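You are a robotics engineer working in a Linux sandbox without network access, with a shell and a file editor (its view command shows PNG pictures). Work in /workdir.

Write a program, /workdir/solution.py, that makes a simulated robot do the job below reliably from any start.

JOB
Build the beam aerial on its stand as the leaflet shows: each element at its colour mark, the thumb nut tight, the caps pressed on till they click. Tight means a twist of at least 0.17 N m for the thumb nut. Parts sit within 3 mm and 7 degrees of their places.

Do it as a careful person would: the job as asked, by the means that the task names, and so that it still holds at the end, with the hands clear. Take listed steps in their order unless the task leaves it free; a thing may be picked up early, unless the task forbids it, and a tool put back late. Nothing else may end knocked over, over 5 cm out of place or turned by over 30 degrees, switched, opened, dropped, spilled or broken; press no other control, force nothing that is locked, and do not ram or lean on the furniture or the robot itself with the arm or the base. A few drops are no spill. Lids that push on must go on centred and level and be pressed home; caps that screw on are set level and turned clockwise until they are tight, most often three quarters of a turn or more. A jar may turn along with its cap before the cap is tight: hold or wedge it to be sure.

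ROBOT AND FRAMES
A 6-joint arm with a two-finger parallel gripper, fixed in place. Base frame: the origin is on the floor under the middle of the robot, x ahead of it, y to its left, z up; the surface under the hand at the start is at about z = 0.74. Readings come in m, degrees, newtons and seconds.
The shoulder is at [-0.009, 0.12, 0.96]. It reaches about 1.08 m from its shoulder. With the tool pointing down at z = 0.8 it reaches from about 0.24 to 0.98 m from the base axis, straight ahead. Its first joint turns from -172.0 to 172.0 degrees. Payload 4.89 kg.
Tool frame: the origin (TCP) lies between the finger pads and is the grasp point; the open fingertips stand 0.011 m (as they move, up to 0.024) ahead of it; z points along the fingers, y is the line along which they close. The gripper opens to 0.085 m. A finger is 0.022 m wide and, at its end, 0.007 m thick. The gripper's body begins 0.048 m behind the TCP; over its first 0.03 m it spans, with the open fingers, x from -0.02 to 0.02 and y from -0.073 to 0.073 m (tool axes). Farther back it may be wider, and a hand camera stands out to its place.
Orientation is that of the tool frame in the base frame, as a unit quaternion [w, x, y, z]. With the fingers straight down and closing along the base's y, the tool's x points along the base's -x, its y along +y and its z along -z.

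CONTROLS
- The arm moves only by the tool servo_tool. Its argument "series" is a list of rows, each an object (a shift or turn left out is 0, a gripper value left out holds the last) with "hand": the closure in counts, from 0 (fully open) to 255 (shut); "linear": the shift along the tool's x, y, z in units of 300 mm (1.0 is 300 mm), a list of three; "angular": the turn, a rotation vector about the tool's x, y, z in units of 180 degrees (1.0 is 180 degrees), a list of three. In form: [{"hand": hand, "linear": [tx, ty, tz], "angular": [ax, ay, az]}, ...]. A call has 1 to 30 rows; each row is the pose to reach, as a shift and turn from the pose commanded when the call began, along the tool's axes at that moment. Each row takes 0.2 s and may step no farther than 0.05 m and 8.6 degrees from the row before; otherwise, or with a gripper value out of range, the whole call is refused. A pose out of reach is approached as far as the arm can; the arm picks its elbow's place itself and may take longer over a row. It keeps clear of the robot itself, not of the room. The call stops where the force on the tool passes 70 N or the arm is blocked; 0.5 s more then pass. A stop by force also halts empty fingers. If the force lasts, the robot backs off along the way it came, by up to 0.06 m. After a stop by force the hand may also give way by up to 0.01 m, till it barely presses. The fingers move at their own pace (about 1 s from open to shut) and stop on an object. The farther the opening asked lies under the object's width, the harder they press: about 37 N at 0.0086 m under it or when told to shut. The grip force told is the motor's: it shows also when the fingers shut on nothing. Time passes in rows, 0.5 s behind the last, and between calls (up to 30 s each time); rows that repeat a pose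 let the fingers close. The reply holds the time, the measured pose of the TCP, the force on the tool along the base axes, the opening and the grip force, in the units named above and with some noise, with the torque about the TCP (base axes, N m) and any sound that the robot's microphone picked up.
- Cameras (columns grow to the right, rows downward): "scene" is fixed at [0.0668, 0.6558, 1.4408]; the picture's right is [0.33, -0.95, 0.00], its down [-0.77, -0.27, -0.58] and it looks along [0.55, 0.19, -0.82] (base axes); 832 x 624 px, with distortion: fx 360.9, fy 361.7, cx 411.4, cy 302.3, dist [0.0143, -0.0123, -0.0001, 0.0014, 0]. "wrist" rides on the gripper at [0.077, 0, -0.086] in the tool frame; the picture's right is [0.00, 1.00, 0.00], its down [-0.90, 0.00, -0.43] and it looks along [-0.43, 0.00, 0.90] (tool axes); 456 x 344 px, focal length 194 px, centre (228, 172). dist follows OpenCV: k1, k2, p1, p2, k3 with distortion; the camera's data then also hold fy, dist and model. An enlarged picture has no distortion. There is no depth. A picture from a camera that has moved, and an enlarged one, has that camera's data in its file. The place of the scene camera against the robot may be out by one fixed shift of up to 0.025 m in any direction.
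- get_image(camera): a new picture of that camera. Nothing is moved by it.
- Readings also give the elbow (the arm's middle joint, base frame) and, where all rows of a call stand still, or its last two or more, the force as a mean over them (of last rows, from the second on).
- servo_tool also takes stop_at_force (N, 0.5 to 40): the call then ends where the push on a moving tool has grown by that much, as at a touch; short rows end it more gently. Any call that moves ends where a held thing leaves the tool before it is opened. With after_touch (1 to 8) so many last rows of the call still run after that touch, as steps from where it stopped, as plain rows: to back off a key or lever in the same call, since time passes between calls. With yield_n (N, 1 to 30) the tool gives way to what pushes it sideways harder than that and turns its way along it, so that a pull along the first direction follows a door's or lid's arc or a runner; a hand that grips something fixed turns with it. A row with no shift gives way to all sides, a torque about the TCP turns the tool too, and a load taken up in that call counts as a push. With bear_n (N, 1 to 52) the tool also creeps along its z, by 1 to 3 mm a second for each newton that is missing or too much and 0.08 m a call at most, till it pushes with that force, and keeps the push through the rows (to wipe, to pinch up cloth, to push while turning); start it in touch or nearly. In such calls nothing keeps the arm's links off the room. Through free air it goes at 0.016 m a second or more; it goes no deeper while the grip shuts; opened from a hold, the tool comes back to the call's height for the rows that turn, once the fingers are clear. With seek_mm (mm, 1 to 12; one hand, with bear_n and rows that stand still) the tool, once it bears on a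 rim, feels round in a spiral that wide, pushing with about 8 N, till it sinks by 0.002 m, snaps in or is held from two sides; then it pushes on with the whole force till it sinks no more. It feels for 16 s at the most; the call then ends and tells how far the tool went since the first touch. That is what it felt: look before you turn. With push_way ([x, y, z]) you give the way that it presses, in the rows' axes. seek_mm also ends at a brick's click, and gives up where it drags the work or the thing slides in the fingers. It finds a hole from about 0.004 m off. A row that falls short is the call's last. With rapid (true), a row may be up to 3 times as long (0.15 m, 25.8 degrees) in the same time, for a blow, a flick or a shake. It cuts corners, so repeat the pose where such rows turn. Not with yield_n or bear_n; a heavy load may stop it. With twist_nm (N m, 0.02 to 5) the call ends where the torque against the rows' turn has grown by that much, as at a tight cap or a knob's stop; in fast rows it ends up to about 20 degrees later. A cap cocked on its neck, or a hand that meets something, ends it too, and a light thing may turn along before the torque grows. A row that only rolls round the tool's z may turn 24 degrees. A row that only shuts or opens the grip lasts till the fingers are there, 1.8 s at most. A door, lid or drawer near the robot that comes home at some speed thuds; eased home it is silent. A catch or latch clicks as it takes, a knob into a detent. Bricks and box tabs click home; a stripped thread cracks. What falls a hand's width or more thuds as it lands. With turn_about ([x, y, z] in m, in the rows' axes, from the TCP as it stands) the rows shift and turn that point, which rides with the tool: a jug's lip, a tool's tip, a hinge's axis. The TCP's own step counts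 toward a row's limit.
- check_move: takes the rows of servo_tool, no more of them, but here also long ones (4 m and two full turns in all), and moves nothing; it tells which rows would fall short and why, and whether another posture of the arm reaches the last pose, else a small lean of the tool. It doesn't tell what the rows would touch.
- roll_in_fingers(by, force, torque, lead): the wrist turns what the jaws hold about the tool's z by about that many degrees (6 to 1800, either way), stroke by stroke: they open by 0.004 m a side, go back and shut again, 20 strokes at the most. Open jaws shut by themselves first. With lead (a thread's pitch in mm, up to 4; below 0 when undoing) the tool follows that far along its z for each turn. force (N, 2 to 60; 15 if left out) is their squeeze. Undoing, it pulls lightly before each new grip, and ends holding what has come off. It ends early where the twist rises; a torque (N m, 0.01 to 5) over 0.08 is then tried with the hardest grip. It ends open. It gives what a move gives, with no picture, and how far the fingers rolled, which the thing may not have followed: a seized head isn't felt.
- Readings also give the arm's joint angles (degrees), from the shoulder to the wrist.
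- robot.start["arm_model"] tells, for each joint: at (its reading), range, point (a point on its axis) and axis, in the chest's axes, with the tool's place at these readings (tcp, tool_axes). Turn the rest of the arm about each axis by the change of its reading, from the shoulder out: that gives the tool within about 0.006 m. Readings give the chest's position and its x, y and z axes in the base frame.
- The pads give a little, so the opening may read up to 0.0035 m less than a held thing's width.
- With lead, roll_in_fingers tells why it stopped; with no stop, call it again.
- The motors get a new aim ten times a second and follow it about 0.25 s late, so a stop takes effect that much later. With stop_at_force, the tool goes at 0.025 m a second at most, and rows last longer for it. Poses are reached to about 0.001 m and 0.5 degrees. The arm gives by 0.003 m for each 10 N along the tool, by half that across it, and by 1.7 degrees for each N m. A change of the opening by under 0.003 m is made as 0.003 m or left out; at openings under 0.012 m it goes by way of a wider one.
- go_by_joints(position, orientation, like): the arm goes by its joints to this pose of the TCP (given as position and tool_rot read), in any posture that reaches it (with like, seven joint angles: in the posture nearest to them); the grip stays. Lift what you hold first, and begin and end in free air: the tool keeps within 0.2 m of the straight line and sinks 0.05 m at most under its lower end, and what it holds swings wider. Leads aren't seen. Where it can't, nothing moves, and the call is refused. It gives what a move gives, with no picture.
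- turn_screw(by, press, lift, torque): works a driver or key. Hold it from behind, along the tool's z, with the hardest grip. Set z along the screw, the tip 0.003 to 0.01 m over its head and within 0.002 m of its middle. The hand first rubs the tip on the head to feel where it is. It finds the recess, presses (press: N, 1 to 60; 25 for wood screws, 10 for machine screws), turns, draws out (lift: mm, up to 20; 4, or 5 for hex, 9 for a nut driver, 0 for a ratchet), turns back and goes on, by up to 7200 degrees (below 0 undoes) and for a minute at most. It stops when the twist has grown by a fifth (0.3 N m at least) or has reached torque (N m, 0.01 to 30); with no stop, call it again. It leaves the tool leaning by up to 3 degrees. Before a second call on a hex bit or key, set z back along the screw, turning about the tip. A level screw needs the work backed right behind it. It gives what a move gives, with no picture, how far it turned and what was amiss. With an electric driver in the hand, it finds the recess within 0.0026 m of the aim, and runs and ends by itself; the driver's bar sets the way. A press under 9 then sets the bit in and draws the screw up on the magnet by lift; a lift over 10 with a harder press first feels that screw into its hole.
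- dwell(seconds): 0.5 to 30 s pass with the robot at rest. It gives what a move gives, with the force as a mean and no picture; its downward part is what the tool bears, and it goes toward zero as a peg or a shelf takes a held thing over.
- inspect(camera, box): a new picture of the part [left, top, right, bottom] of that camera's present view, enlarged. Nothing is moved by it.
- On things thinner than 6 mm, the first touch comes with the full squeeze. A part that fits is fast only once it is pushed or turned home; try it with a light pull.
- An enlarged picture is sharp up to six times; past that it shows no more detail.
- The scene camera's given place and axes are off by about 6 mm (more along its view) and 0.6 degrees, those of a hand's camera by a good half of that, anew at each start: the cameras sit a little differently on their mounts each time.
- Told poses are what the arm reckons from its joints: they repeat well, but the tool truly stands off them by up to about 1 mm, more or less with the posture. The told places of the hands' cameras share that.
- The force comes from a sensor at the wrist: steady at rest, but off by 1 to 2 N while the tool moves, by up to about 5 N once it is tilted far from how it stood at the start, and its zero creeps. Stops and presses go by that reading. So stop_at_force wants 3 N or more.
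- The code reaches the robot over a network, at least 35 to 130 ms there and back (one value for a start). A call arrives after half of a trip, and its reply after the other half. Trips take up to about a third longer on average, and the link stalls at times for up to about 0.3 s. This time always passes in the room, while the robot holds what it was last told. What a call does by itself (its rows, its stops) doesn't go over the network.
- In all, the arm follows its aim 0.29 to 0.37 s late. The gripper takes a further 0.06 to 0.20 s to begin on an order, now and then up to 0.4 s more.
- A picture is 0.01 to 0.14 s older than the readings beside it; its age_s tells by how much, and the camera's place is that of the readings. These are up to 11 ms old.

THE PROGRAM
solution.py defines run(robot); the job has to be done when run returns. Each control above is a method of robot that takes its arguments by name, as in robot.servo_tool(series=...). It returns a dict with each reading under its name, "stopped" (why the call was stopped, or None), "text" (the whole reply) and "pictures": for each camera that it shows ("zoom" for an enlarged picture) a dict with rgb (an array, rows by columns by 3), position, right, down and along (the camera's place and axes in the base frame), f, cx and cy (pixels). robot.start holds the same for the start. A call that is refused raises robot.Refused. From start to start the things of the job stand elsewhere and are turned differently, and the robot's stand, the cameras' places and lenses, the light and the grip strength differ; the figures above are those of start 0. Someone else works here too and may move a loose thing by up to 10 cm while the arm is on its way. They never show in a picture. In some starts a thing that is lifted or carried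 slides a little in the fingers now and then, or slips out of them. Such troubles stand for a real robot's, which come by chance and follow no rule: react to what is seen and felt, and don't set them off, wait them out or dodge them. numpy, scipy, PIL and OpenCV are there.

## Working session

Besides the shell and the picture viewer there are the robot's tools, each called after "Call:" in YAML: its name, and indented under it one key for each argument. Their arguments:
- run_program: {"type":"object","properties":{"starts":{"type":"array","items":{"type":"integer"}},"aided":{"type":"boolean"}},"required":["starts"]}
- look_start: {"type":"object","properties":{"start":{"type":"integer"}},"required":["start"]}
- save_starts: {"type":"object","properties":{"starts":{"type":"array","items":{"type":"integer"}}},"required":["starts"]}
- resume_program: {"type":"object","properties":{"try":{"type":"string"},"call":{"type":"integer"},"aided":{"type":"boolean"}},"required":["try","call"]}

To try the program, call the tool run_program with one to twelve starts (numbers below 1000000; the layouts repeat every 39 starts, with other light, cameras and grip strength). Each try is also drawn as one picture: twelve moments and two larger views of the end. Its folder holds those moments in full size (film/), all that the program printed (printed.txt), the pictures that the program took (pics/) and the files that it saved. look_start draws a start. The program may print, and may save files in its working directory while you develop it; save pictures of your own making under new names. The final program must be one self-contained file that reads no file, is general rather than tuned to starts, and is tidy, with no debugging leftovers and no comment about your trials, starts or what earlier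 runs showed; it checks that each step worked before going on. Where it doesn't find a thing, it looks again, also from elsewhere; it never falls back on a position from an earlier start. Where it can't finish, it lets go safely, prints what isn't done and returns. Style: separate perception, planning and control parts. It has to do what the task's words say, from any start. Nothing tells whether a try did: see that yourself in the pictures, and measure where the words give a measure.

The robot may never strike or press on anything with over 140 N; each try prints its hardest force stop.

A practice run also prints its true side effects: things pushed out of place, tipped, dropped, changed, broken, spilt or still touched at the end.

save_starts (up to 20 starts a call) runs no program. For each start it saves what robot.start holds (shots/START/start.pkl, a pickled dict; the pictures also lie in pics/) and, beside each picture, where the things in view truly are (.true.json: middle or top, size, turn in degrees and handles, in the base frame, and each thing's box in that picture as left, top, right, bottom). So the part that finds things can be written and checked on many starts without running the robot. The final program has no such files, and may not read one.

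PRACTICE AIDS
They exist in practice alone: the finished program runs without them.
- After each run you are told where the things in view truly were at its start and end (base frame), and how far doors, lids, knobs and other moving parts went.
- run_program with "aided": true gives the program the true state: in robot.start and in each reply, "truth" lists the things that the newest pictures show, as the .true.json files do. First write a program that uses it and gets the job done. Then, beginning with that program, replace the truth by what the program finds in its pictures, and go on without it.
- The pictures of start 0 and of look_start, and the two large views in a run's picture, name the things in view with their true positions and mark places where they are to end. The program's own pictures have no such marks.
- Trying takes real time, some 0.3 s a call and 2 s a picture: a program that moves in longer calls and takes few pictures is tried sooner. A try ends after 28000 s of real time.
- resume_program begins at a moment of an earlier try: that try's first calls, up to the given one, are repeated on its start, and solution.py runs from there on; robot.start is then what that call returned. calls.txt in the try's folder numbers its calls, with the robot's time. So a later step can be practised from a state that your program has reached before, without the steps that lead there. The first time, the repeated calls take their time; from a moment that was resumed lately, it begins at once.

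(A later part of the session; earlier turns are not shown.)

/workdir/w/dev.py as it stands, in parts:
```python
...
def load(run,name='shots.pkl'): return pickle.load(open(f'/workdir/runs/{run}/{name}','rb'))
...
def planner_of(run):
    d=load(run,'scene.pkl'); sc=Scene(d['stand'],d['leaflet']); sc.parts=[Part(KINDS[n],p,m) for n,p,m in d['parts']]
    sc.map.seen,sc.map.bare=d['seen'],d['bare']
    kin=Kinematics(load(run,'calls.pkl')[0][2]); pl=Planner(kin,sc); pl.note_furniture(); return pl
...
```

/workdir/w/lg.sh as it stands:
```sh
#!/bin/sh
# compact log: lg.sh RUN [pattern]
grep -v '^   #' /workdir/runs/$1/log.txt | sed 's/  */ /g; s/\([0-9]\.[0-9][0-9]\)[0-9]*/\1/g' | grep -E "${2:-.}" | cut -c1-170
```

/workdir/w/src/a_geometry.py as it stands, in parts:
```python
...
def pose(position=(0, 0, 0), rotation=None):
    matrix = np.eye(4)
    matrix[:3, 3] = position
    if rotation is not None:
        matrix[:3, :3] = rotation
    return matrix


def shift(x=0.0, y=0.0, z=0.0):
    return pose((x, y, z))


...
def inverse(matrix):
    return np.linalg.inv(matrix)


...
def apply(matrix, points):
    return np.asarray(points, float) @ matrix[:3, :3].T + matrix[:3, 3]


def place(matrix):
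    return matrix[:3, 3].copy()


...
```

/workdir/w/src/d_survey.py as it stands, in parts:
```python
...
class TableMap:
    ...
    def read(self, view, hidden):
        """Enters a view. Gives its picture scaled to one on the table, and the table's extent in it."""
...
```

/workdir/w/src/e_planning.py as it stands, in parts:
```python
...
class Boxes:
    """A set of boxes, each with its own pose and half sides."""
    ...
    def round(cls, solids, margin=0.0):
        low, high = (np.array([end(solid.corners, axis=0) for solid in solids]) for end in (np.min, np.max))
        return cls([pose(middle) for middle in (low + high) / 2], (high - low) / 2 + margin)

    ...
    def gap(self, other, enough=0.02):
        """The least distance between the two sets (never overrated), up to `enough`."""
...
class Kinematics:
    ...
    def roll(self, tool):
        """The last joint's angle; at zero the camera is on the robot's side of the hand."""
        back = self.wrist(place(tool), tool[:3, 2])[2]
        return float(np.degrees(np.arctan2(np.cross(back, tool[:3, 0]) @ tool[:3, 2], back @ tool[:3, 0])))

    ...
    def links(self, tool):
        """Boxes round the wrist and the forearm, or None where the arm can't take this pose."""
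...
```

```bash
cd /workdir; grep -m1 -B26 -A6 'hardest press' runs/020_start12/log.txt | cut -c1-200; grep -h 'hardest press' runs/01[89]*/log.txt runs/020*/log.txt | sed 's/.*so far//' | cut -c1-8 | sort | uniq -c; grep -l 'hardest press' runs/*/log.txt
```

```text
   #271 t=735.2 servo_tool 3 {} h=127 p=[0.6272, 0.5101, 0.8977] f=[0.7, -0.2, -0.1] tq=[0.07, 0.09, 0.01] op=0.0429 g=0.0 
   #272 t=737.4 servo_tool 3 {} h=255 p=[0.6272, 0.5101, 0.8977] f=[0.5, -0.1, 0.0] tq=[0.04, 0.09, 0.01] op=0.0 g=32.2 
DROPPED saddle [0.6272 0.5101 0.8977] [([0.456, 0.696, 0.826], 0), ([0.532, 0.62, 0.826], 0), ([0.618, 0.472, 0.755], 90), ([0.502, 0.651, 0.826], 0), ([0.802, 0.23, 0.75], 0)]
SETBACK saddle on pin 4 the part slipped out of the fingers <s2>
   #274 t=742.4 servo_tool 3 {} h=1 p=[0.5576, 0.4661, 0.9798] f=[0.9, -0.1, 0.4] tq=[0.03, 0.14, 0.0] op=0.0844 g=0.1 
recognise saddle [0.6244 0.4653 0.7552] 0 0.880 <t084>
scan <t085>
   #277 t=749.1 servo_tool 3 {} h=130 p=[0.5576, 0.466, 0.9798] f=[0.7, -0.1, 0.3] tq=[0.04, 0.1, 0.0] op=0.042 g=0.0 
grasp saddle 31 1.822 True False [-0. -0. -1.] 27.344
look saddle [-0.0148 -0.1368  0.009 ] 1 0.958 <t086>
   #286 t=769.7 servo_tool 13 {'stop_at_force': 6} h= p=[0.8026, 0.23, 0.7667] f=[0.5, -0.1, 0.5] tq=[0.04, 0.05, 0.01] op=0.042 g=0.1 
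   #287 t=771.5 servo_tool 3 {} h=255 p=[0.8025, 0.23, 0.7667] f=[0.5, 0.2, 0.6] tq=[0.0, 0.07, 0.01] op=0.0307 g=43.4 
gripped saddle [ 0.1417 -0.0589 -0.1945] 0.170 0.789 <t087>
carried saddle [ 0.0283 -0.0189 -0.0434] [ 0.     -0.     -0.0005] 0.733 <t088>
seat [ 0.067   0.2727 -0.1117] -0.072 0.938 <t089>
   #300 t=794.0 servo_tool 22 {'stop_at_force': 6} h= p=[0.5961, 0.5563, 0.843] f=[0.2, 0.1, 1.1] tq=[0.0, 0.01, 0.03] op=0.0307 g=44.1 stopped in row 22: the force on the tool changed by as much as w
down saddle on pin 4 0.000 [-0.601  -0.3686  0.3358] [0.2 0.1 1.1]
   #301 t=795.9 servo_tool 3 {} h=130 p=[0.5961, 0.5564, 0.843] f=[0.4, 0.0, 0.7] tq=[0.02, 0.06, 0.03] op=0.0412 g=0.0 
on pin saddle [-0.514  -0.0938  0.129 ] 0.242 0.906 <t090>
   #304 t=799.7 servo_tool 3 {} h=146 p=[0.5961, 0.5565, 0.8878] f=[0.8, 0.3, 0.0] tq=[-0.01, 0.09, 0.01] op=0.0365 g=0.1 
grasp saddle 26 33.732 False False [-0.6483  0.6333 -0.4226] 33.688
look saddle [-0.3973  0.0723  0.0372] 0 0.801 <t091>
   #314 t=826.4 servo_tool 13 {'stop_at_force': 6} h= p=[0.6275, 0.4626, 0.7629] f=[-1.5, 2.4, 2.4] tq=[-0.32, -0.33, 0.12] op=0.0365 g=0.0 
   #315 t=828.2 servo_tool 3 {} h=255 p=[0.6275, 0.4626, 0.7629] f=[-1.2, 2.2, 2.4] tq=[-0.31, -0.31, 0.15] op=0.0261 g=43.8 
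gripped saddle [ 0.0186  0.0478 -0.1266] -0.000 0.737 <t092>
put down saddle [0.6431 0.3553 0.7551] 0.000 0.000 [ 0.7849 -0.4532 -0.4226]
   #320 t=846.2 servo_tool 11 {'stop_at_force': 5} h= p=[0.6392, 0.3586, 0.7674] f=[-1.4, 3.4, 2.3] tq=[0.06, 0.19, -0.36] op=0.0261 g=43.9 the forearm leant on something, up to 50 N | hardest press o
   #321 t=847.8 servo_tool 3 {} h=146 p=[0.6392, 0.3587, 0.7682] f=[-1.1, 3.5, 2.2] tq=[0.05, 0.17, -0.39] op=0.036 g=0.1 the forearm leant on something, up to 63 N | hardest press of base, trunk or a
   #322 t=849.6 servo_tool 5 {} h= p=[0.6037, 0.3783, 0.7812] f=[-1.2, 3.1, 2.2] tq=[0.06, 0.18, -0.33] op=0.036 g=0.1 the forearm leant on something, up to 64 N | hardest press of base, trunk or arm 
look saddle [0.6419 1.6005 0.0733] 0 0.794 <t093>
grasp saddle 26 8.678 False True [-0.3529  0.2022 -0.9135] -139.637
   #324 t=858.8 servo_tool 20 {} h= p=[0.6779, 0.3379, 0.8144] f=[0.1, 0.8, 0.6] tq=[-0.11, 0.0, 0.04] op=0.036 g=0.1 hardest press of base, trunk or arm so far: 64 N
look saddle [-0.5762  0.315  -0.0088] 0 0.918 <t094>
      1 : 50 N
      1 : 52 N
     43 : 53 N
      1 : 53 N |
      1 : 54 N
    197 : 59 N
      3 : 59 N |
      1 : 63 N
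    537 : 64 N
      1 : 64 N |
runs/020_start12/log.txt
runs/020_start25/log.txt
```

View /workdir/runs/020_start12/film.png

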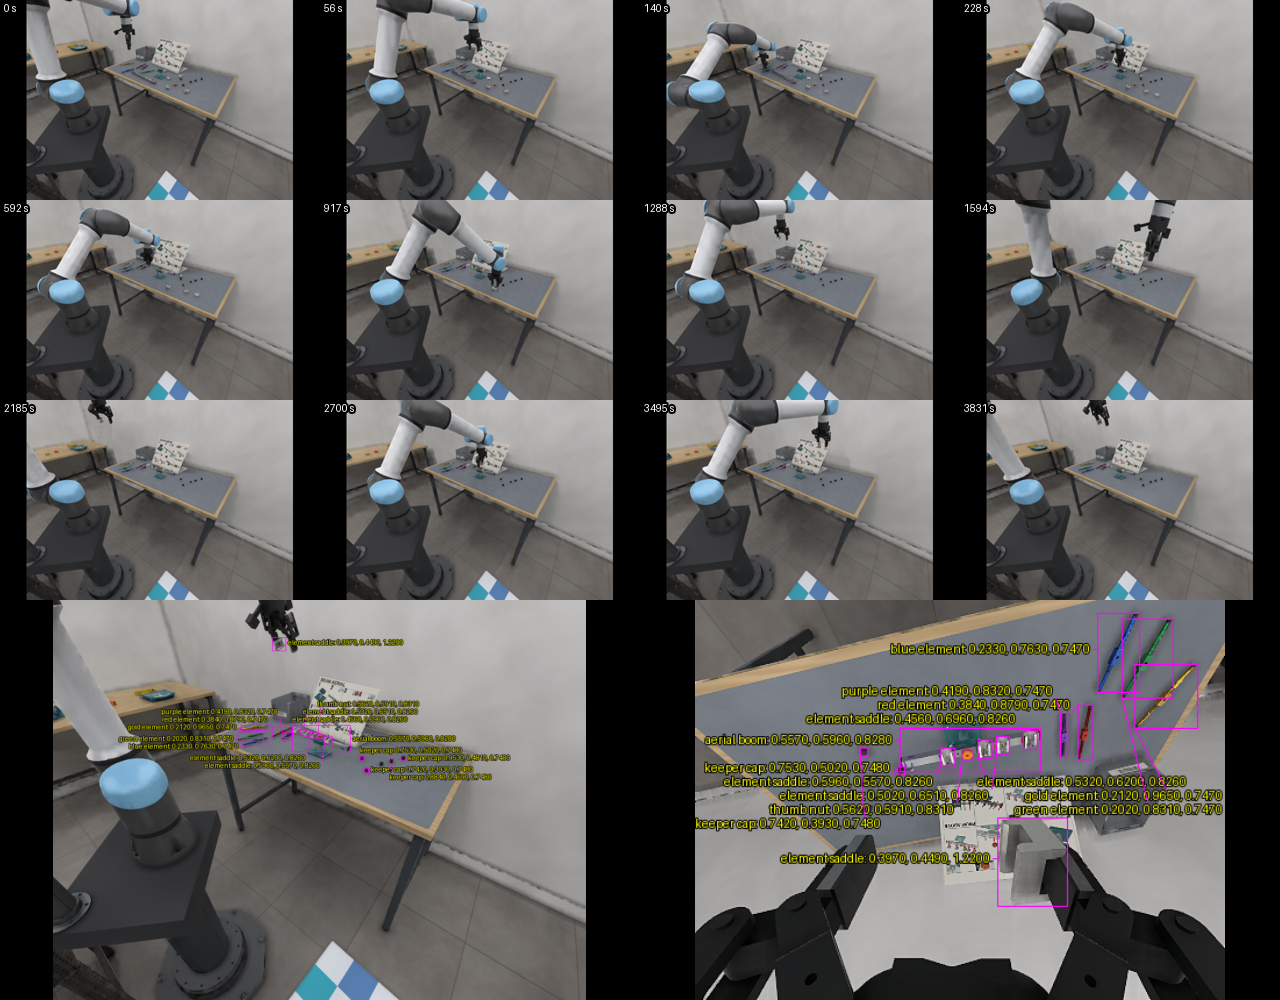

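```bash
cd /workdir; cat > w/t24.py <<'E'
exec(open('/workdir/w/dev.py').read())
for run in ('020_start12','020_start25'):
    pl=planner_of(run); c=load(run,'calls.pkl'); kin=pl.kinematics
    for i,(n,kw,r) in enumerate(c):
        if 'position' not in r: continue
        T=pose(r['position'],Rotation.from_quat(np.roll(r['tool_rot'],-1)).as_matrix()); L=kin.links(T)
        g=L and [round(Boxes(f,h).gap(Boxes(shift(z=pl.scene.level-0.5),(3,3,0.5)),1)*1000) for f,h in zip(L.frames,L.halves)]
        if 'leant' in r.get('text','') or (g and min(g)<12 and n=='servo_tool'): print(run,i,'leant' in r['text'],g,T[:3,2].round(2),apply(inverse(pl.table[0]),place(L.frames[1]))[:2].round(2),pl.table[1].round(2))
print(kin.wrist_link,kin.side_step,kin.hand_length)
E
python w/t24.py; grep -B12 -A3 'DROPPED saddle \[0.65' runs/020_start12/log.txt | cut -c1-170 | tail -8;  sh w/lg.sh 020_start12 | grep -A14 'DROPPED saddle \[0.65'
```

```text
020_start12 319 False [12, 12, 10] [ 0.78 -0.46 -0.42] [-0.37 -0.06] [0.32 0.59]
020_start12 320 True [-5, -5, -6] [ 0.79 -0.46 -0.42] [-0.37 -0.06] [0.32 0.59]
020_start12 321 True [-6, -6, -7] [ 0.79 -0.45 -0.41] [-0.37 -0.06] [0.32 0.59]
020_start12 322 True [16, 16, 14] [ 0.79 -0.45 -0.42] [-0.38 -0.03] [0.32 0.59]
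020_start25 402 True [0, 0, -1] [ 0.7  -0.59 -0.4 ] [-0.34 -0.05] [0.32 0.59]
020_start25 403 True [0, 0, -1] [ 0.7  -0.59 -0.4 ] [-0.34 -0.05] [0.32 0.59]
020_start25 404 True [27, 27, 23] [ 0.7  -0.59 -0.41] [-0.34 -0.01] [0.32 0.59]
020_start25 460 True [0, 0, -1] [ 0.7  -0.59 -0.4 ] [-0.34 -0.05] [0.32 0.59]
020_start25 461 True [0, 0, -1] [ 0.7  -0.58 -0.4 ] [-0.34 -0.05] [0.32 0.59]
020_start25 462 True [27, 27, 23] [ 0.7  -0.59 -0.41] [-0.34 -0.01] [0.32 0.59]
020_start25 682 False [9, 9, -1] [ 0.91  0.   -0.41] [-0.37  0.37] [0.32 0.59]
020_start25 683 False [9, 9, -1] [ 0.91  0.   -0.41] [-0.37  0.37] [0.32 0.59]
0.09997170999999998 0.13406941 0.24202835
   #348 t=930.2 servo_tool 23 {} h= p=[0.6573, 0.4962, 0.8906] f=[1.0, -0.1, -0.1] tq=[0.03, 0.14, 0.0] op=0.0307 g=43.5 hardest press of base, trunk or arm so far: 64 N
   #349 t=931.6 servo_tool 3 {} h= p=[0.6524, 0.4968, 0.8948] f=[1.2, 0.0, -0.3] tq=[0.02, 0.18, 0.0] op=0.0307 g=44.1 hardest press of base, trunk or arm so far: 64 N
   #350 t=933.1 servo_tool 3 {} h=113 p=[0.6524, 0.4968, 0.8947] f=[1.0, 0.1, -0.2] tq=[0.01, 0.15, 0.0] op=0.0473 g=0.1 hardest press of base, trunk or arm so far: 64 N
   #351 t=935.4 servo_tool 3 {} h=255 p=[0.6524, 0.4968, 0.8947] f=[1.4, 0.0, -0.2] tq=[0.03, 0.19, -0.01] op=0.0 g=34.2 hardest press of base, trunk or arm so far: 64 N
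DROPPED saddle [0.6524 0.4968 0.8947] [([0.456, 0.696, 0.826], 0), ([0.532, 0.62, 0.826], 0), ([0.583, 0.497, 0.753], 90), ([0.502, 0.651, 0.826], 0), ([0.596, 0.557, 0.8
SETBACK saddle on pin 5 the part slipped out of the fingers <s3>
   #352 t=940.1 servo_tool 19 {} h= p=[0.5801, 0.4554, 0.9797] f=[1.0, 0.1, -0.1] tq=[0.03, 0.15, 0.0] op=0.0 g=33.4 hardest press of base, trunk or arm so far: 64 N
   #353 t=942.5 servo_tool 3 {} h=1 p=[0.5801, 0.4554, 0.9797] f=[1.1, 0.2, -0.3] tq=[0.02, 0.15, 0.0] op=0.0853 g=0.1 hardest press of base, trunk or arm so far: 64 N
DROPPED saddle [0.65 0.49 0.89] [([0.45, 0.69, 0.82], 0), ([0.53, 0.62, 0.82], 0), ([0.58, 0.49, 0.75], 90), ([0.50, 0.65, 0.82], 0), ([0.59, 0.55, 0.82], 0)]
SETBACK saddle on pin 5 the part slipped out of the fingers <s3>
recognise saddle [0.57 0.50 0.75] 0 0.84 <t099>
scan <t100>
grasp saddle 32.68 1.34 False False [ 0. 0. -1.] 2.81
look saddle [-0.03 0.17 0.05] 0 0.88 <t101>
grasp saddle 24.89 1.51 False False [ 0. 0. -1.] -17.16
look saddle [ 0.01 -0.02 -0.02] 0 0.90 <t102>
gripped saddle [-1.03 1.71 -0.04] 0.00 0.64 <t103>
put down saddle [0.64 0.35 0.75] -0.00 0.00 [ 0. -0. -1.]
look saddle [ 3.31 12.06 2.49] 0 0.19 <t104>
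SETBACK saddle on pin 5 the saddle isn't where it was <s4>
recognise saddle [0.76 0.49 0.75] 0 0.13 <t105>
recognise saddle [0.72 0.47 0.75] 0 0.19 <t106>
scan <t107>
```

```bash
cd /workdir && wc -l w/src/* && cat w/build.sh && ls && cat w/src/e_planning*
```

```text
   199 w/src/a_geometry.py
   152 w/src/b_parts.py
   313 w/src/c_fit.py
   435 w/src/d_survey.py
   469 w/src/e_planning.py
   109 w/src/f_control.py
   497 w/src/g_job.py
  2174 total
#!/bin/sh
cd /workdir; cat w/src/[a-z]_*.py w/hooks.py $1 > solution.py; python -m py_compile solution.py && wc -l solution.py
__pycache__
pics
runs
shots
solution.py
start0
w


# =============================================================================
# Planning: reach, clearance, grasps and paths
# =============================================================================

class Boxes:
    """A set of boxes, each with its own pose and half sides."""

    def __init__(self, frames, halves):
        self.frames, self.halves = np.reshape(frames, (-1, 4, 4)), np.reshape(halves, (-1, 3))

    @classmethod
    def round(cls, solids, margin=0.0):
        low, high = (np.array([end(solid.corners, axis=0) for solid in solids]) for end in (np.min, np.max))
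        return cls([pose(middle) for middle in (low + high) / 2], (high - low) / 2 + margin)

    @classmethod
    def bar(cls, start, end, side, radius):
        along = unit(end - start)
        return cls(pose((start + end) / 2, np.c_[along, side, np.cross(along, side)]),
                   (np.linalg.norm(end - start) / 2 + radius, radius, radius))

    @classmethod
    def join(cls, sets):
        return cls(np.concatenate([boxes.frames for boxes in sets]), np.concatenate([boxes.halves for boxes in sets]))

    def at(self, where):
        return Boxes(where @ self.frames, self.halves)

    def without_first(self):
        return Boxes(self.frames[1:], self.halves[1:])

    def gap(self, other, enough=0.02):
        """The least distance between the two sets (never overrated), up to `enough`."""
        apart = other.frames[None, :, :3, 3] - self.frames[:, None, :3, 3]
        outside = np.abs(np.einsum("ijk,jkl->ijl", apart, other.frames[:, :3, :3])) - other.halves
        mine, theirs = np.nonzero(outside.max(axis=2) < np.linalg.norm(self.halves, axis=1)[:, None] + enough)
        if not len(mine):
            return enough
        first, second = (frames[:, :3, :3].transpose(0, 2, 1) for frames in (self.frames[mine], other.frames[theirs]))
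        crossed = np.cross(first[:, :, None], second[:, None]).reshape(-1, 9, 3)
        axes = unit(np.concatenate([first, second, crossed], axis=1))
        gaps = np.abs(axes @ apart[mine, theirs, :, None])
        for sides, halves in ((first, self.halves[mine]), (second, other.halves[theirs])):
            gaps -= np.abs(axes @ sides.transpose(0, 2, 1)) @ halves[:, :, None]
        gaps[np.linalg.norm(axes, axis=2) < 0.5] = -1.0
        return min(enough, float(gaps.max(axis=1).min()))


@functools.lru_cache(maxsize=None)
def shape_boxes(shape):
    return Boxes.round(shape.solids)


@functools.lru_cache(maxsize=None)
def hand_boxes(opening):
    return Boxes.round(fingers(opening) + HAND_BODY)


class Kinematics:
    """The arm's build, read from the robot's own model, and its posture for a pose of the tool."""

    def __init__(self, start):
        model = start["arm_model"]
        points = np.array(model["point"]) + start["chest position"]
        axes = np.array(model["axis"])
        self.base = points[0]
        self.upper_arm = np.linalg.norm(np.cross(points[3] - points[1], axes[1]))
        self.forearm = np.linalg.norm(np.cross(points[4] - points[3], axes[1]))
        self.side_step = (points[5] - points[0]) @ axes[1]
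        self.wrist_link = abs((points[6] - points[5]) @ axes[5])
        self.hand_length = (np.array(model["tcp"]) + start["chest position"] - points[5]) @ axes[6]
        self.roll_limit = model["range"][6][1] - 4

    def wrist(self, position, axis):
        """The wrist's centre, the elbow's axis and the way from the wrist back along its last link."""
        centre = position - self.hand_length * axis
        slant = np.arcsin(min(1.0, self.side_step / flat_distance(centre, self.base)))
        left = heading(bearing(centre - self.base) - np.degrees(slant) + 90)
        return centre, left, unit(np.cross(left, axis))

    def roll(self, tool):
        """The last joint's angle; at zero the camera is on the robot's side of the hand."""
        back = self.wrist(place(tool), tool[:3, 2])[2]
        return float(np.degrees(np.arctan2(np.cross(back, tool[:3, 0]) @ tool[:3, 2], back @ tool[:3, 0])))

    def tool(self, position, axis, roll):
        back = self.wrist(position, axis)[2]
        return pose(position, np.c_[back, np.cross(axis, back), axis]) @ turn(Z, roll)

    def links(self, tool):
        """Boxes round the wrist and the forearm, or None where the arm can't take this pose."""
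        centre, left, back = self.wrist(place(tool), tool[:3, 2])
        bend = centre + self.wrist_link * back
        end = bend - self.side_step * left
        span = np.linalg.norm(end - self.base)
        if not 0.2 < span < self.upper_arm + self.forearm - 0.012 or abs(self.roll(tool)) > self.roll_limit:
            return None
        outward = (end - self.base) / span
        along = (span ** 2 + self.upper_arm ** 2 - self.forearm ** 2) / (2 * span)
        elbow = self.base + along * outward + np.sqrt(self.upper_arm ** 2 - along ** 2) * np.cross(outward, left)
        if (elbow - self.base) @ np.cross(left, Z) < -0.09:
            return None     # leaning back, the upper arm would meet the robot's body
        return Boxes.join([Boxes.bar(centre, bend, left, 0.05), Boxes.bar(bend, end, back, 0.05),
                           Boxes.bar(end, elbow, left, 0.055)])

    def coordinates(self, tool):
        """A pose as radius, azimuth and height, the roll that it would have if it stood upright, and its lean."""
        down = -tool[2, :3]
        lean = unit(np.cross(down, Z)) * np.arccos(np.clip(down[2], -1, 1))
        roll = self.roll(tool)
        roll += wrap(self.roll(tool @ screw(np.r_[0, 0, 0, -lean])) - roll)
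        return np.r_[flat_distance(place(tool), self.base), bearing(place(tool) - self.base), tool[2, 3], roll, lean]

    def from_coordinates(self, values):
        radius, azimuth, height, roll = values[:4]
        position = np.r_[(self.base + radius * heading(azimuth))[:2], height]
        return self.tool(position, -Z, roll) @ screw(np.r_[0, 0, 0, values[4:]])

    def between(self, start, end):
        """Poses from one to the other in short steps, round the base and within the last joint's range."""
        first = self.coordinates(start)
        change = self.coordinates(end) - first
        turning = abs(change[1]) + abs(change[3]) + np.degrees(np.linalg.norm(change[4:]))
        count = int(max(np.linalg.norm(place(end) - place(start)) / 0.03, turning / 6)) + 1
        return [self.from_coordinates(first + change * k / count) for k in range(1, count + 1)]

    def drawn_in(self, tool, distance, straighten):
        """This pose, so much nearer to the robot."""
        radius, azimuth, height, roll, *lean = self.coordinates(tool)
        return self.from_coordinates([radius - distance, azimuth, height, roll, *np.multiply(lean, not straighten)])

    def looking_at(self, point, camera, distance, roll, lean):
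        """The tool's pose that has this point in the middle of the picture; it leans outward by `lean`."""
        axis = np.sin(np.radians(lean)) * heading(bearing(point - self.base)) - np.cos(np.radians(lean)) * Z
        tool = self.tool(point, axis, roll)
        return pose(point - apply(tool @ camera, distance * Z)) @ tool


STAND_OFF = 0.045           # the hand stops this far from a part before it takes it
SPARE = 10                  # millimetres that the jaws open beyond a part's width
TIP_ROOM = 2 * MM           # between the fingertips and the table
MOST_DROP = 4.5 * MM        # a part may be let go this far over the table
LATTICE = 0.01              # the step of the search for a way out of a tight place
OVER_ALL = 0.16             # at this height over the table, hand and load are above the aerial
GENTLE_LEANS = (0, -12, 12)                             # above zero, the camera is on the hand's upper side
LEANS = (*GENTLE_LEANS, -24, 24, -35, 35, 45, 55, 65)   # from 55 to -35, a part makes a quarter turn
AERIAL = Shape([block((-176, 162), (-86, 86), (0, 120))], spacing=50.0)     # the room that it takes, stand's frame


@dataclass
class Grasp:
    """A way to take a part."""
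    tool: np.ndarray            # the hand's pose
    held: np.ndarray            # the part's pose in the hand
    width: float
    cost: float
    give: float = 0.0           # by so much the jaws may shut under the width
    mounts: bool = False        # it goes straight on to its seat
    rights: bool = False        # it can be put down more upright than it lay

    @property
    def opening(self):
        return round(self.width + SPARE)


@dataclass
class Placing:
    """Where a part is to end, and how far over that the hand has to let go of it."""
    pose: np.ndarray
    drop: float
    cost: float


def cheapest(options, complete):
    """The best of the options that `complete` accepts; completing one can only add to its cost."""
    best = None
    for option in sorted(options, key=lambda option: option.cost):
        if best and option.cost >= best.cost:
            break
        if (done := complete(option)) and (not best or done.cost < best.cost):
            best = done
    return best


def grasps_across(frame, across, centre, grip, leans, floor):
    """The grasps of a part at this pose whose pads close on this point along this line, and stay above the floor."""
    down = unit(across * across[2] - Z)
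    for lean in leans:
        tool = pose(centre, np.c_[np.cross(across, down), across, down]) @ turn(Y, lean)
        for aside in (-3, 0, 3, 5, 7) if abs(lean) > 20 else (0,):
            room = (centre[2] - floor - TIP_ROOM) / MM - (11 - aside) * abs(tool[2, 0])
            bite = min(grip.bite, room / -tool[2, 2])
            if bite >= min(grip.bite, 2.5):
                hand = tool @ shift(aside * np.sign(lean) * MM, 0, (bite - fingertips(grip.width)) * MM)
                cost = grip.cost + abs(lean) / 8 + abs(aside) / 7 + 2 * (1 - bite / grip.bite) + 8 * abs(across[2])
                yield Grasp(hand, inverse(hand) @ frame, grip.width, cost)


def square_grasps(part, grips, leans):
    """The grasps with the pads square to a part; on the table they close level."""
    floor = apply(part.pose, part.kind.shape.corners)[:, 2].min()
    for twin, grip, side in itertools.product(part.kind.twins, grips, SIDES):
        frame = part.pose @ turn(Z, twin)
        across, centre = side * frame[:3, grip.across], apply(frame, np.multiply(grip.centre, MM))
        repeated = side < 0 and 180 in part.kind.twins and grip.across != 2
        if abs(across[2]) < (0.72 if part.perched else 0.14) and not repeated:
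            yield from grasps_across(frame, across, centre, grip, leans, floor)


def rough_grasps(part):
    """The grasps of a small part from any side; it may swivel as the pads close."""
    corners = apply(part.pose, part.kind.shape.corners)
    for degrees in () if part.kind.is_long else range(0, 360, 10):
        across = heading(degrees)
        spread = (corners - part.middle) @ across
        centre, grip = part.middle + across * (spread.max() + spread.min()) / 2, Grip(np.ptp(spread) / MM, (), 0, 5)
        for grasp in grasps_across(part.pose, across, centre, grip, LEANS, corners[:, 2].min()):
            yield replace(grasp, give=grip.width - part.kind.shape.sides.min() / MM)


def fits_round(shape, grasp):
    """Whether the fingers, open and nearly shut, stay clear of the part that they take."""
    points = apply(grasp.held, shape.points[::2])
    return all(solid.distance(points).min() > 1.2 * MM
               for opening in (grasp.opening, round(grasp.width + 3.4)) for solid in fingers(opening))


def best_attitude(kind, grasp):
    """The most upright way to leave a part that is held like this, about the origin; or None."""
    corners = np.vstack([solid.corners for solid in fingers(round(grasp.width)) + HAND_BODY])
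    attitudes = [attitude @ turn(Z, twin) for attitude in kind.attitudes for twin in kind.twins]
    options = []
    for attitude in [pose(rotation=(grasp.tool @ grasp.held)[:3, :3])] if grasp.give else attitudes:
        up = grasp.held[:3, :3] @ attitude[2, :3]
        if up[2] < -0.4 and abs(up[1]) < 0.15:
            where = resting(kind, attitude, (0, 0), 0, 0)
            drop = max(0.0, TIP_ROOM - apply(where @ inverse(grasp.held), corners)[:, 2].min())
            if drop <= MOST_DROP:
                options.append(Placing(where, drop, 20 * (1 - attitude[2, 2]) + 0.4 * drop / MM + 3 * abs(up[0])))
    return min(options, key=lambda option: option.cost, default=None)


class Planner:
    """Finds grasps, places and paths that keep clear of all that the scene holds."""

    def __init__(self, kinematics, scene):
        self.kinematics, self.scene = kinematics, scene
        self.table, self.furniture = None, []
        self.failed_grasps = []

    def note_furniture(self):
        """Takes from the map the table's extent, the wall behind it and whatever is bulky on it."""
        top, halves = self.table = self.scene.map.top()
        sides = [(top @ turn(Z, 90 * k) @ shift(halves[k % 2] + 0.11), halves[k % 2]) for k in range(4)]
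        wall, _ = min(sides, key=lambda side: (side[1] > halves.min(), -flat_distance(place(side[0]), self.kinematics.base)))
        self.furniture = [Boxes(wall, (0.1, 2.0, 2.0))]
        self.furniture += [Boxes(where, (*(halves + 0.015), 0.14))
                           for where, halves in self.scene.map.bulky(self.scene.things())]

    def obstacles(self, without=None, extra=()):
        """Boxes round all that is in the way; the table's is the first."""
        table = Boxes(shift(z=self.scene.level - 0.5), (3.0, 3.0, 0.5))
        paper = [Boxes.round(shape.solids, 0.005).at(where) for shape, where in self.scene.paper()]
        things = [shape_boxes(shape).at(where) for shape, where in [*self.scene.things(without), *extra]]
        return Boxes.join([table, *paper, *self.furniture, *things])

    def clearance(self, tool, opening, obstacles, load=None):
        """How clear the arm, the hand and a load (boxes in the tool's frame) are; -1 out of reach."""
        links = self.kinematics.links(tool)
        if links is None:
            return -1.0
        carried = [load.at(tool)] if load else []
        return Boxes.join([links, hand_boxes(round(opening)).at(tool), *carried]).gap(obstacles)

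    def strain(self, tool, clearance=1.0):
        """What speaks against a pose: little room, and the last joint near its end."""
        return 2.0 * max(0.0, 1 - clearance / 0.008) + (self.kinematics.roll(tool) / 150) ** 2

    # ---- paths ----

    def way_up(self, start, height, room):
        """Poses that lead from the start up to this height, round whatever is overhead; or None.

        `room` gives the clearance of a pose. Where that is small, the poses lie closer together.
        """
        least = np.clip(room(start) - 2 * MM, -5 * MM, 3 * MM)
        queue, visited = [(0.0, 0.0, ((0, 0, 0),))], {}
        while queue and len(visited) < 2500:
            _, cost, cells = heapq.heappop(queue)
            if cells[-1] in visited:
                continue
            tool = pose(np.multiply(cells[-1], LATTICE)) @ start
            visited[cells[-1]] = tool, (gap := room(tool))
            if gap < least:
                continue
            if tool[2, 3] > height - LATTICE / 2:
                return [visited[cell][0] for k, cell in enumerate(cells)
                        if k % 3 == 0 or cell == cells[-1] or visited[cell][1] < 0.015]
            for move in itertools.product((0, 1, -1), (0, 1, -1), (0, 1)):
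                cell = tuple(np.add(cells[-1], move))
                further = cost + np.linalg.norm(move) + 4 * max(0.0, 1 - gap / 0.01)
                heapq.heappush(queue, (further - 3 * cell[2], further, (*cells, cell)))
        return None

    def path(self, start, goal, opening, obstacles, load=None):
        """Poses that lead up from the start, across and down to the goal, or None."""
        arm = self.kinematics
        room = functools.partial(self.clearance, opening=opening, obstacles=obstacles, load=load)
        if room(goal) < 0.002:
            return None
        for rise in (0, 0.03, 0.07, 0.12, 0.2, 0.3):
            height = max(start[2, 3], goal[2, 3]) + rise
            if not ((up := self.way_up(start, height, room)) and (down := self.way_up(goal, height, room))):
                return None
            for straighten, distance in itertools.product((False, True), (0, 0.1, 0.2)):
                stops = [up[-1], *(arm.drawn_in(end[-1], distance, straighten) for end in (up, down)), down[-1]]
                across = [step for first, second in zip(stops, stops[1:]) if not np.allclose(first, second, atol=1e-4)
                          for step in arm.between(first, second)]
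                if all(room(step) >= 0.01 for step in across):
                    return [*up[1:], *across, *down[-2::-1]] or [goal]
        return None

    # ---- grasps ----

    @contextlib.contextmanager
    def noting_failure(self, grasp):
        try:
            yield
        except Setback:
            self.failed_grasps.append(grasp.tool)
            raise

    def ranked(self, grasps, hand):
        """These grasps; the one that the hand is set for is favoured, those that failed are shunned."""
        for grasp in grasps:
            failures = sum(is_close(tool, grasp.tool, 0.02, 8) for tool in self.failed_grasps)
            change = min(angle_of(inverse(hand) @ grasp.tool) / 10, 1.5)
            yield replace(grasp, cost=grasp.cost + self.strain(grasp.tool) + change + 6 * failures)

    def workable(self, part, grasp, obstacles):
        """This grasp with the cost of tight room added, if the hand gets to the part and away with it."""
        raised = obstacles.without_first()
        if self.clearance(grasp.tool, grasp.opening, obstacles) < 0.7 * TIP_ROOM:
            return None
        way = [grasp.tool @ shift(z=-STAND_OFF * share) for share in (0, 0.25, 0.6, 1)]
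        room = min(self.clearance(tool, opening, raised) for tool in way for opening in (grasp.opening, grasp.width))
        load = shape_boxes(part.kind.shape).at(grasp.held)
        gaps = [load.at(tool).gap(raised) for tool in way]
        if room < 2.5 * MM or min(gaps) < min(2.5 * MM, gaps[0] - 0.5 * MM) or gaps[-1] < 2.5 * MM:
            return None
        if not fits_round(part.kind.shape, grasp):
            return None
        way_out = self.way_up(way[-1], self.scene.level + OVER_ALL,
                              functools.partial(self.clearance, opening=grasp.opening, obstacles=obstacles, load=load))
        if way_out is None:
            return None
        detour = flat_distance(place(way_out[0]), place(way_out[-1]))
        eyes = [apply(tool, HAND_CAMERA) for tool in (way[0], way[-1])]
        target = apply(grasp.tool, (0, 0, 0.01))
        unseen = sum(Boxes.bar(eye, target, grasp.tool[:3, 1], 0.01).gap(raised) < 0 for eye in eyes)
        return replace(grasp, cost=grasp.cost + 2.0 * max(0.0, 1 - room / 0.008) + 2.0 * unseen + detour / 0.02)

    def to_mount(self, part, seat, hand):
        """The best grasp with which a part goes from where it lies to its seat, or None."""
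        obstacles = self.obstacles(part)
        lying = shape_boxes(part.kind.shape).at(part.pose)
        if not part.is_upright or lying.gap(obstacles.without_first()) < 0.5 * MM:
            return None

        def complete(grasp):
            if (grasp := self.workable(part, grasp, obstacles)) and (
                    placing := self.on_seat(part.kind, grasp, seat, obstacles)):
                return replace(grasp, cost=grasp.cost + placing.cost, mounts=True)
            return None

        grasps = square_grasps(part, part.kind.grips, (0,) if part.kind is NUT else GENTLE_LEANS)
        return cheapest(self.ranked(grasps, hand), complete)

    def to_move(self, part, hand, obstacles):
        """The best grasp with which a part can be put elsewhere, turned toward upright if need be; or None."""
        def complete(grasp):
            return self.workable(part, grasp, obstacles)

        attitudes, options = {}, []
        for grasp in self.ranked(square_grasps(part, part.kind.grips + part.kind.other_grips, LEANS), hand):
            key = tuple(grasp.held.round(4).flat)
            if key not in attitudes:
                attitudes[key] = best_attitude(part.kind, grasp)
            if attitude := attitudes[key]:
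                options.append(replace(grasp, cost=grasp.cost + attitude.cost,
                                       rights=attitude.pose[2, 2] > part.pose[2, 2] + 0.5))
        return cheapest(options, complete) or cheapest(self.ranked(rough_grasps(part), hand), complete)

    def effort(self, part, obstacles):
        """The cost of taking a part from above."""
        grasp = cheapest(square_grasps(part, part.kind.grips, GENTLE_LEANS),
                         lambda grasp: self.workable(part, replace(grasp, cost=grasp.cost + self.strain(grasp.tool)), obstacles))
        return grasp.cost if grasp else np.inf

    def gets_hemmed_in(self, part, coming):
        """Whether these (shape, pose) pairs, once they are there, make a loose part harder to get at."""
        if not any(shape.distance(apply(inverse(where), part.middle)) < 0.14 for shape, where in coming):
            return False
        return not part.is_upright or self.effort(part, self.obstacles(part, coming)) > self.effort(part, self.obstacles(part)) + 1.5

    def neighbours(self, part):
        """The other loose parts close to this one, the closest first."""
        own = shape_boxes(part.kind.shape).at(part.pose)
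        gaps = {other: own.gap(shape_boxes(other.kind.shape).at(other.pose), 0.05)
                for other in self.scene.loose() if other is not part}
        return sorted((other for other, gap in gaps.items() if gap < 0.05), key=gaps.get)

    # ---- places ----

    def drop_for(self, tool, grasp, obstacles):
        """How far over this pose the fingers have room to let go, or None."""
        return next((drop for drop in np.arange(0, 6.1, 0.5) * MM
                     if all(self.clearance(shift(z=drop) @ tool, opening, obstacles) > 0.4 * MM
                            for opening in (grasp.opening, grasp.width))), None)

    def on_seat(self, kind, grasp, seat, obstacles):
        """The best way round to put a part that is held like this on its seat, or None."""
        def complete(placing):
            tool = placing.pose @ inverse(grasp.held)
            room = min(self.clearance(shift(z=height) @ tool, grasp.opening, obstacles) for height in (0.03, 0.06))
            if room < 2.5 * MM or (drop := self.drop_for(tool, grasp, obstacles)) is None:
                return None
            return Placing(placing.pose, drop, self.strain(tool, room) + 0.3 * drop / MM)

        twins = [seat @ turn(Z, twin) for twin in kind.twins]
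        return cheapest([Placing(twin, 0.0, self.strain(twin @ inverse(grasp.held))) for twin in twins], complete)

    def on_table(self, part, grasp):
        """A free place on the table, in easy reach and clear of the aerial, for a part that is held like this."""
        if not (attitude := best_attitude(part.kind, grasp)):
            return None
        now = self.obstacles(part).without_first()
        later = self.obstacles(part, [] if part.kind is BOOM else [(AERIAL, self.scene.stand)])
        corners = apply(attitude.pose, part.kind.shape.box_corners())

        def option(frame, margin):
            tool = shift(z=attitude.drop) @ frame @ attitude.pose @ inverse(grasp.held)
            column = Boxes(frame, corners.max(axis=0) + (margin, margin, 0.1))
            fits = (self.is_on_table(apply(frame, corners), 0.04) and column.gap(later.without_first()) > 0
                    and all(self.clearance(tool @ shift(z=-back), grasp.opening, now) > 0.012 for back in (0, STAND_OFF, 0.08)))
            return Placing(frame @ attitude.pose, attitude.drop, self.strain(tool)) if fits else None

        def is_handy(placing):
            parked = Part(part.kind, placing.pose)
            if parked.is_upright:
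                return self.effort(parked, later) < 5
            return (onward := self.to_move(parked, grasp.tool, later)) is not None and onward.rights

        spots = self.scene.map.spots()
        radii = np.linalg.norm((spots - self.kinematics.base)[:, :2], axis=1)
        costs = np.linalg.norm(spots - part.middle, axis=1) + 4 * np.maximum(np.abs(radii - 0.66) - 0.12, 0)

        def free_places():
            for margin, spot in itertools.product((0.04, 0.015), spots[np.argsort(costs)][:300]):
                options = filter(None, (option(pose(spot) @ turn(Z, degrees), margin) for degrees in range(0, 360, 20)))
                yield from sorted(options, key=lambda placing: placing.cost)[:6:2]

        return next(filter(is_handy, itertools.islice(free_places(), 120)), None) or next(free_places(), None)

    def is_on_table(self, points, margin):
        top, halves = self.table
        return (np.abs(apply(inverse(top), points)[..., :2]) < halves - margin).all()
```

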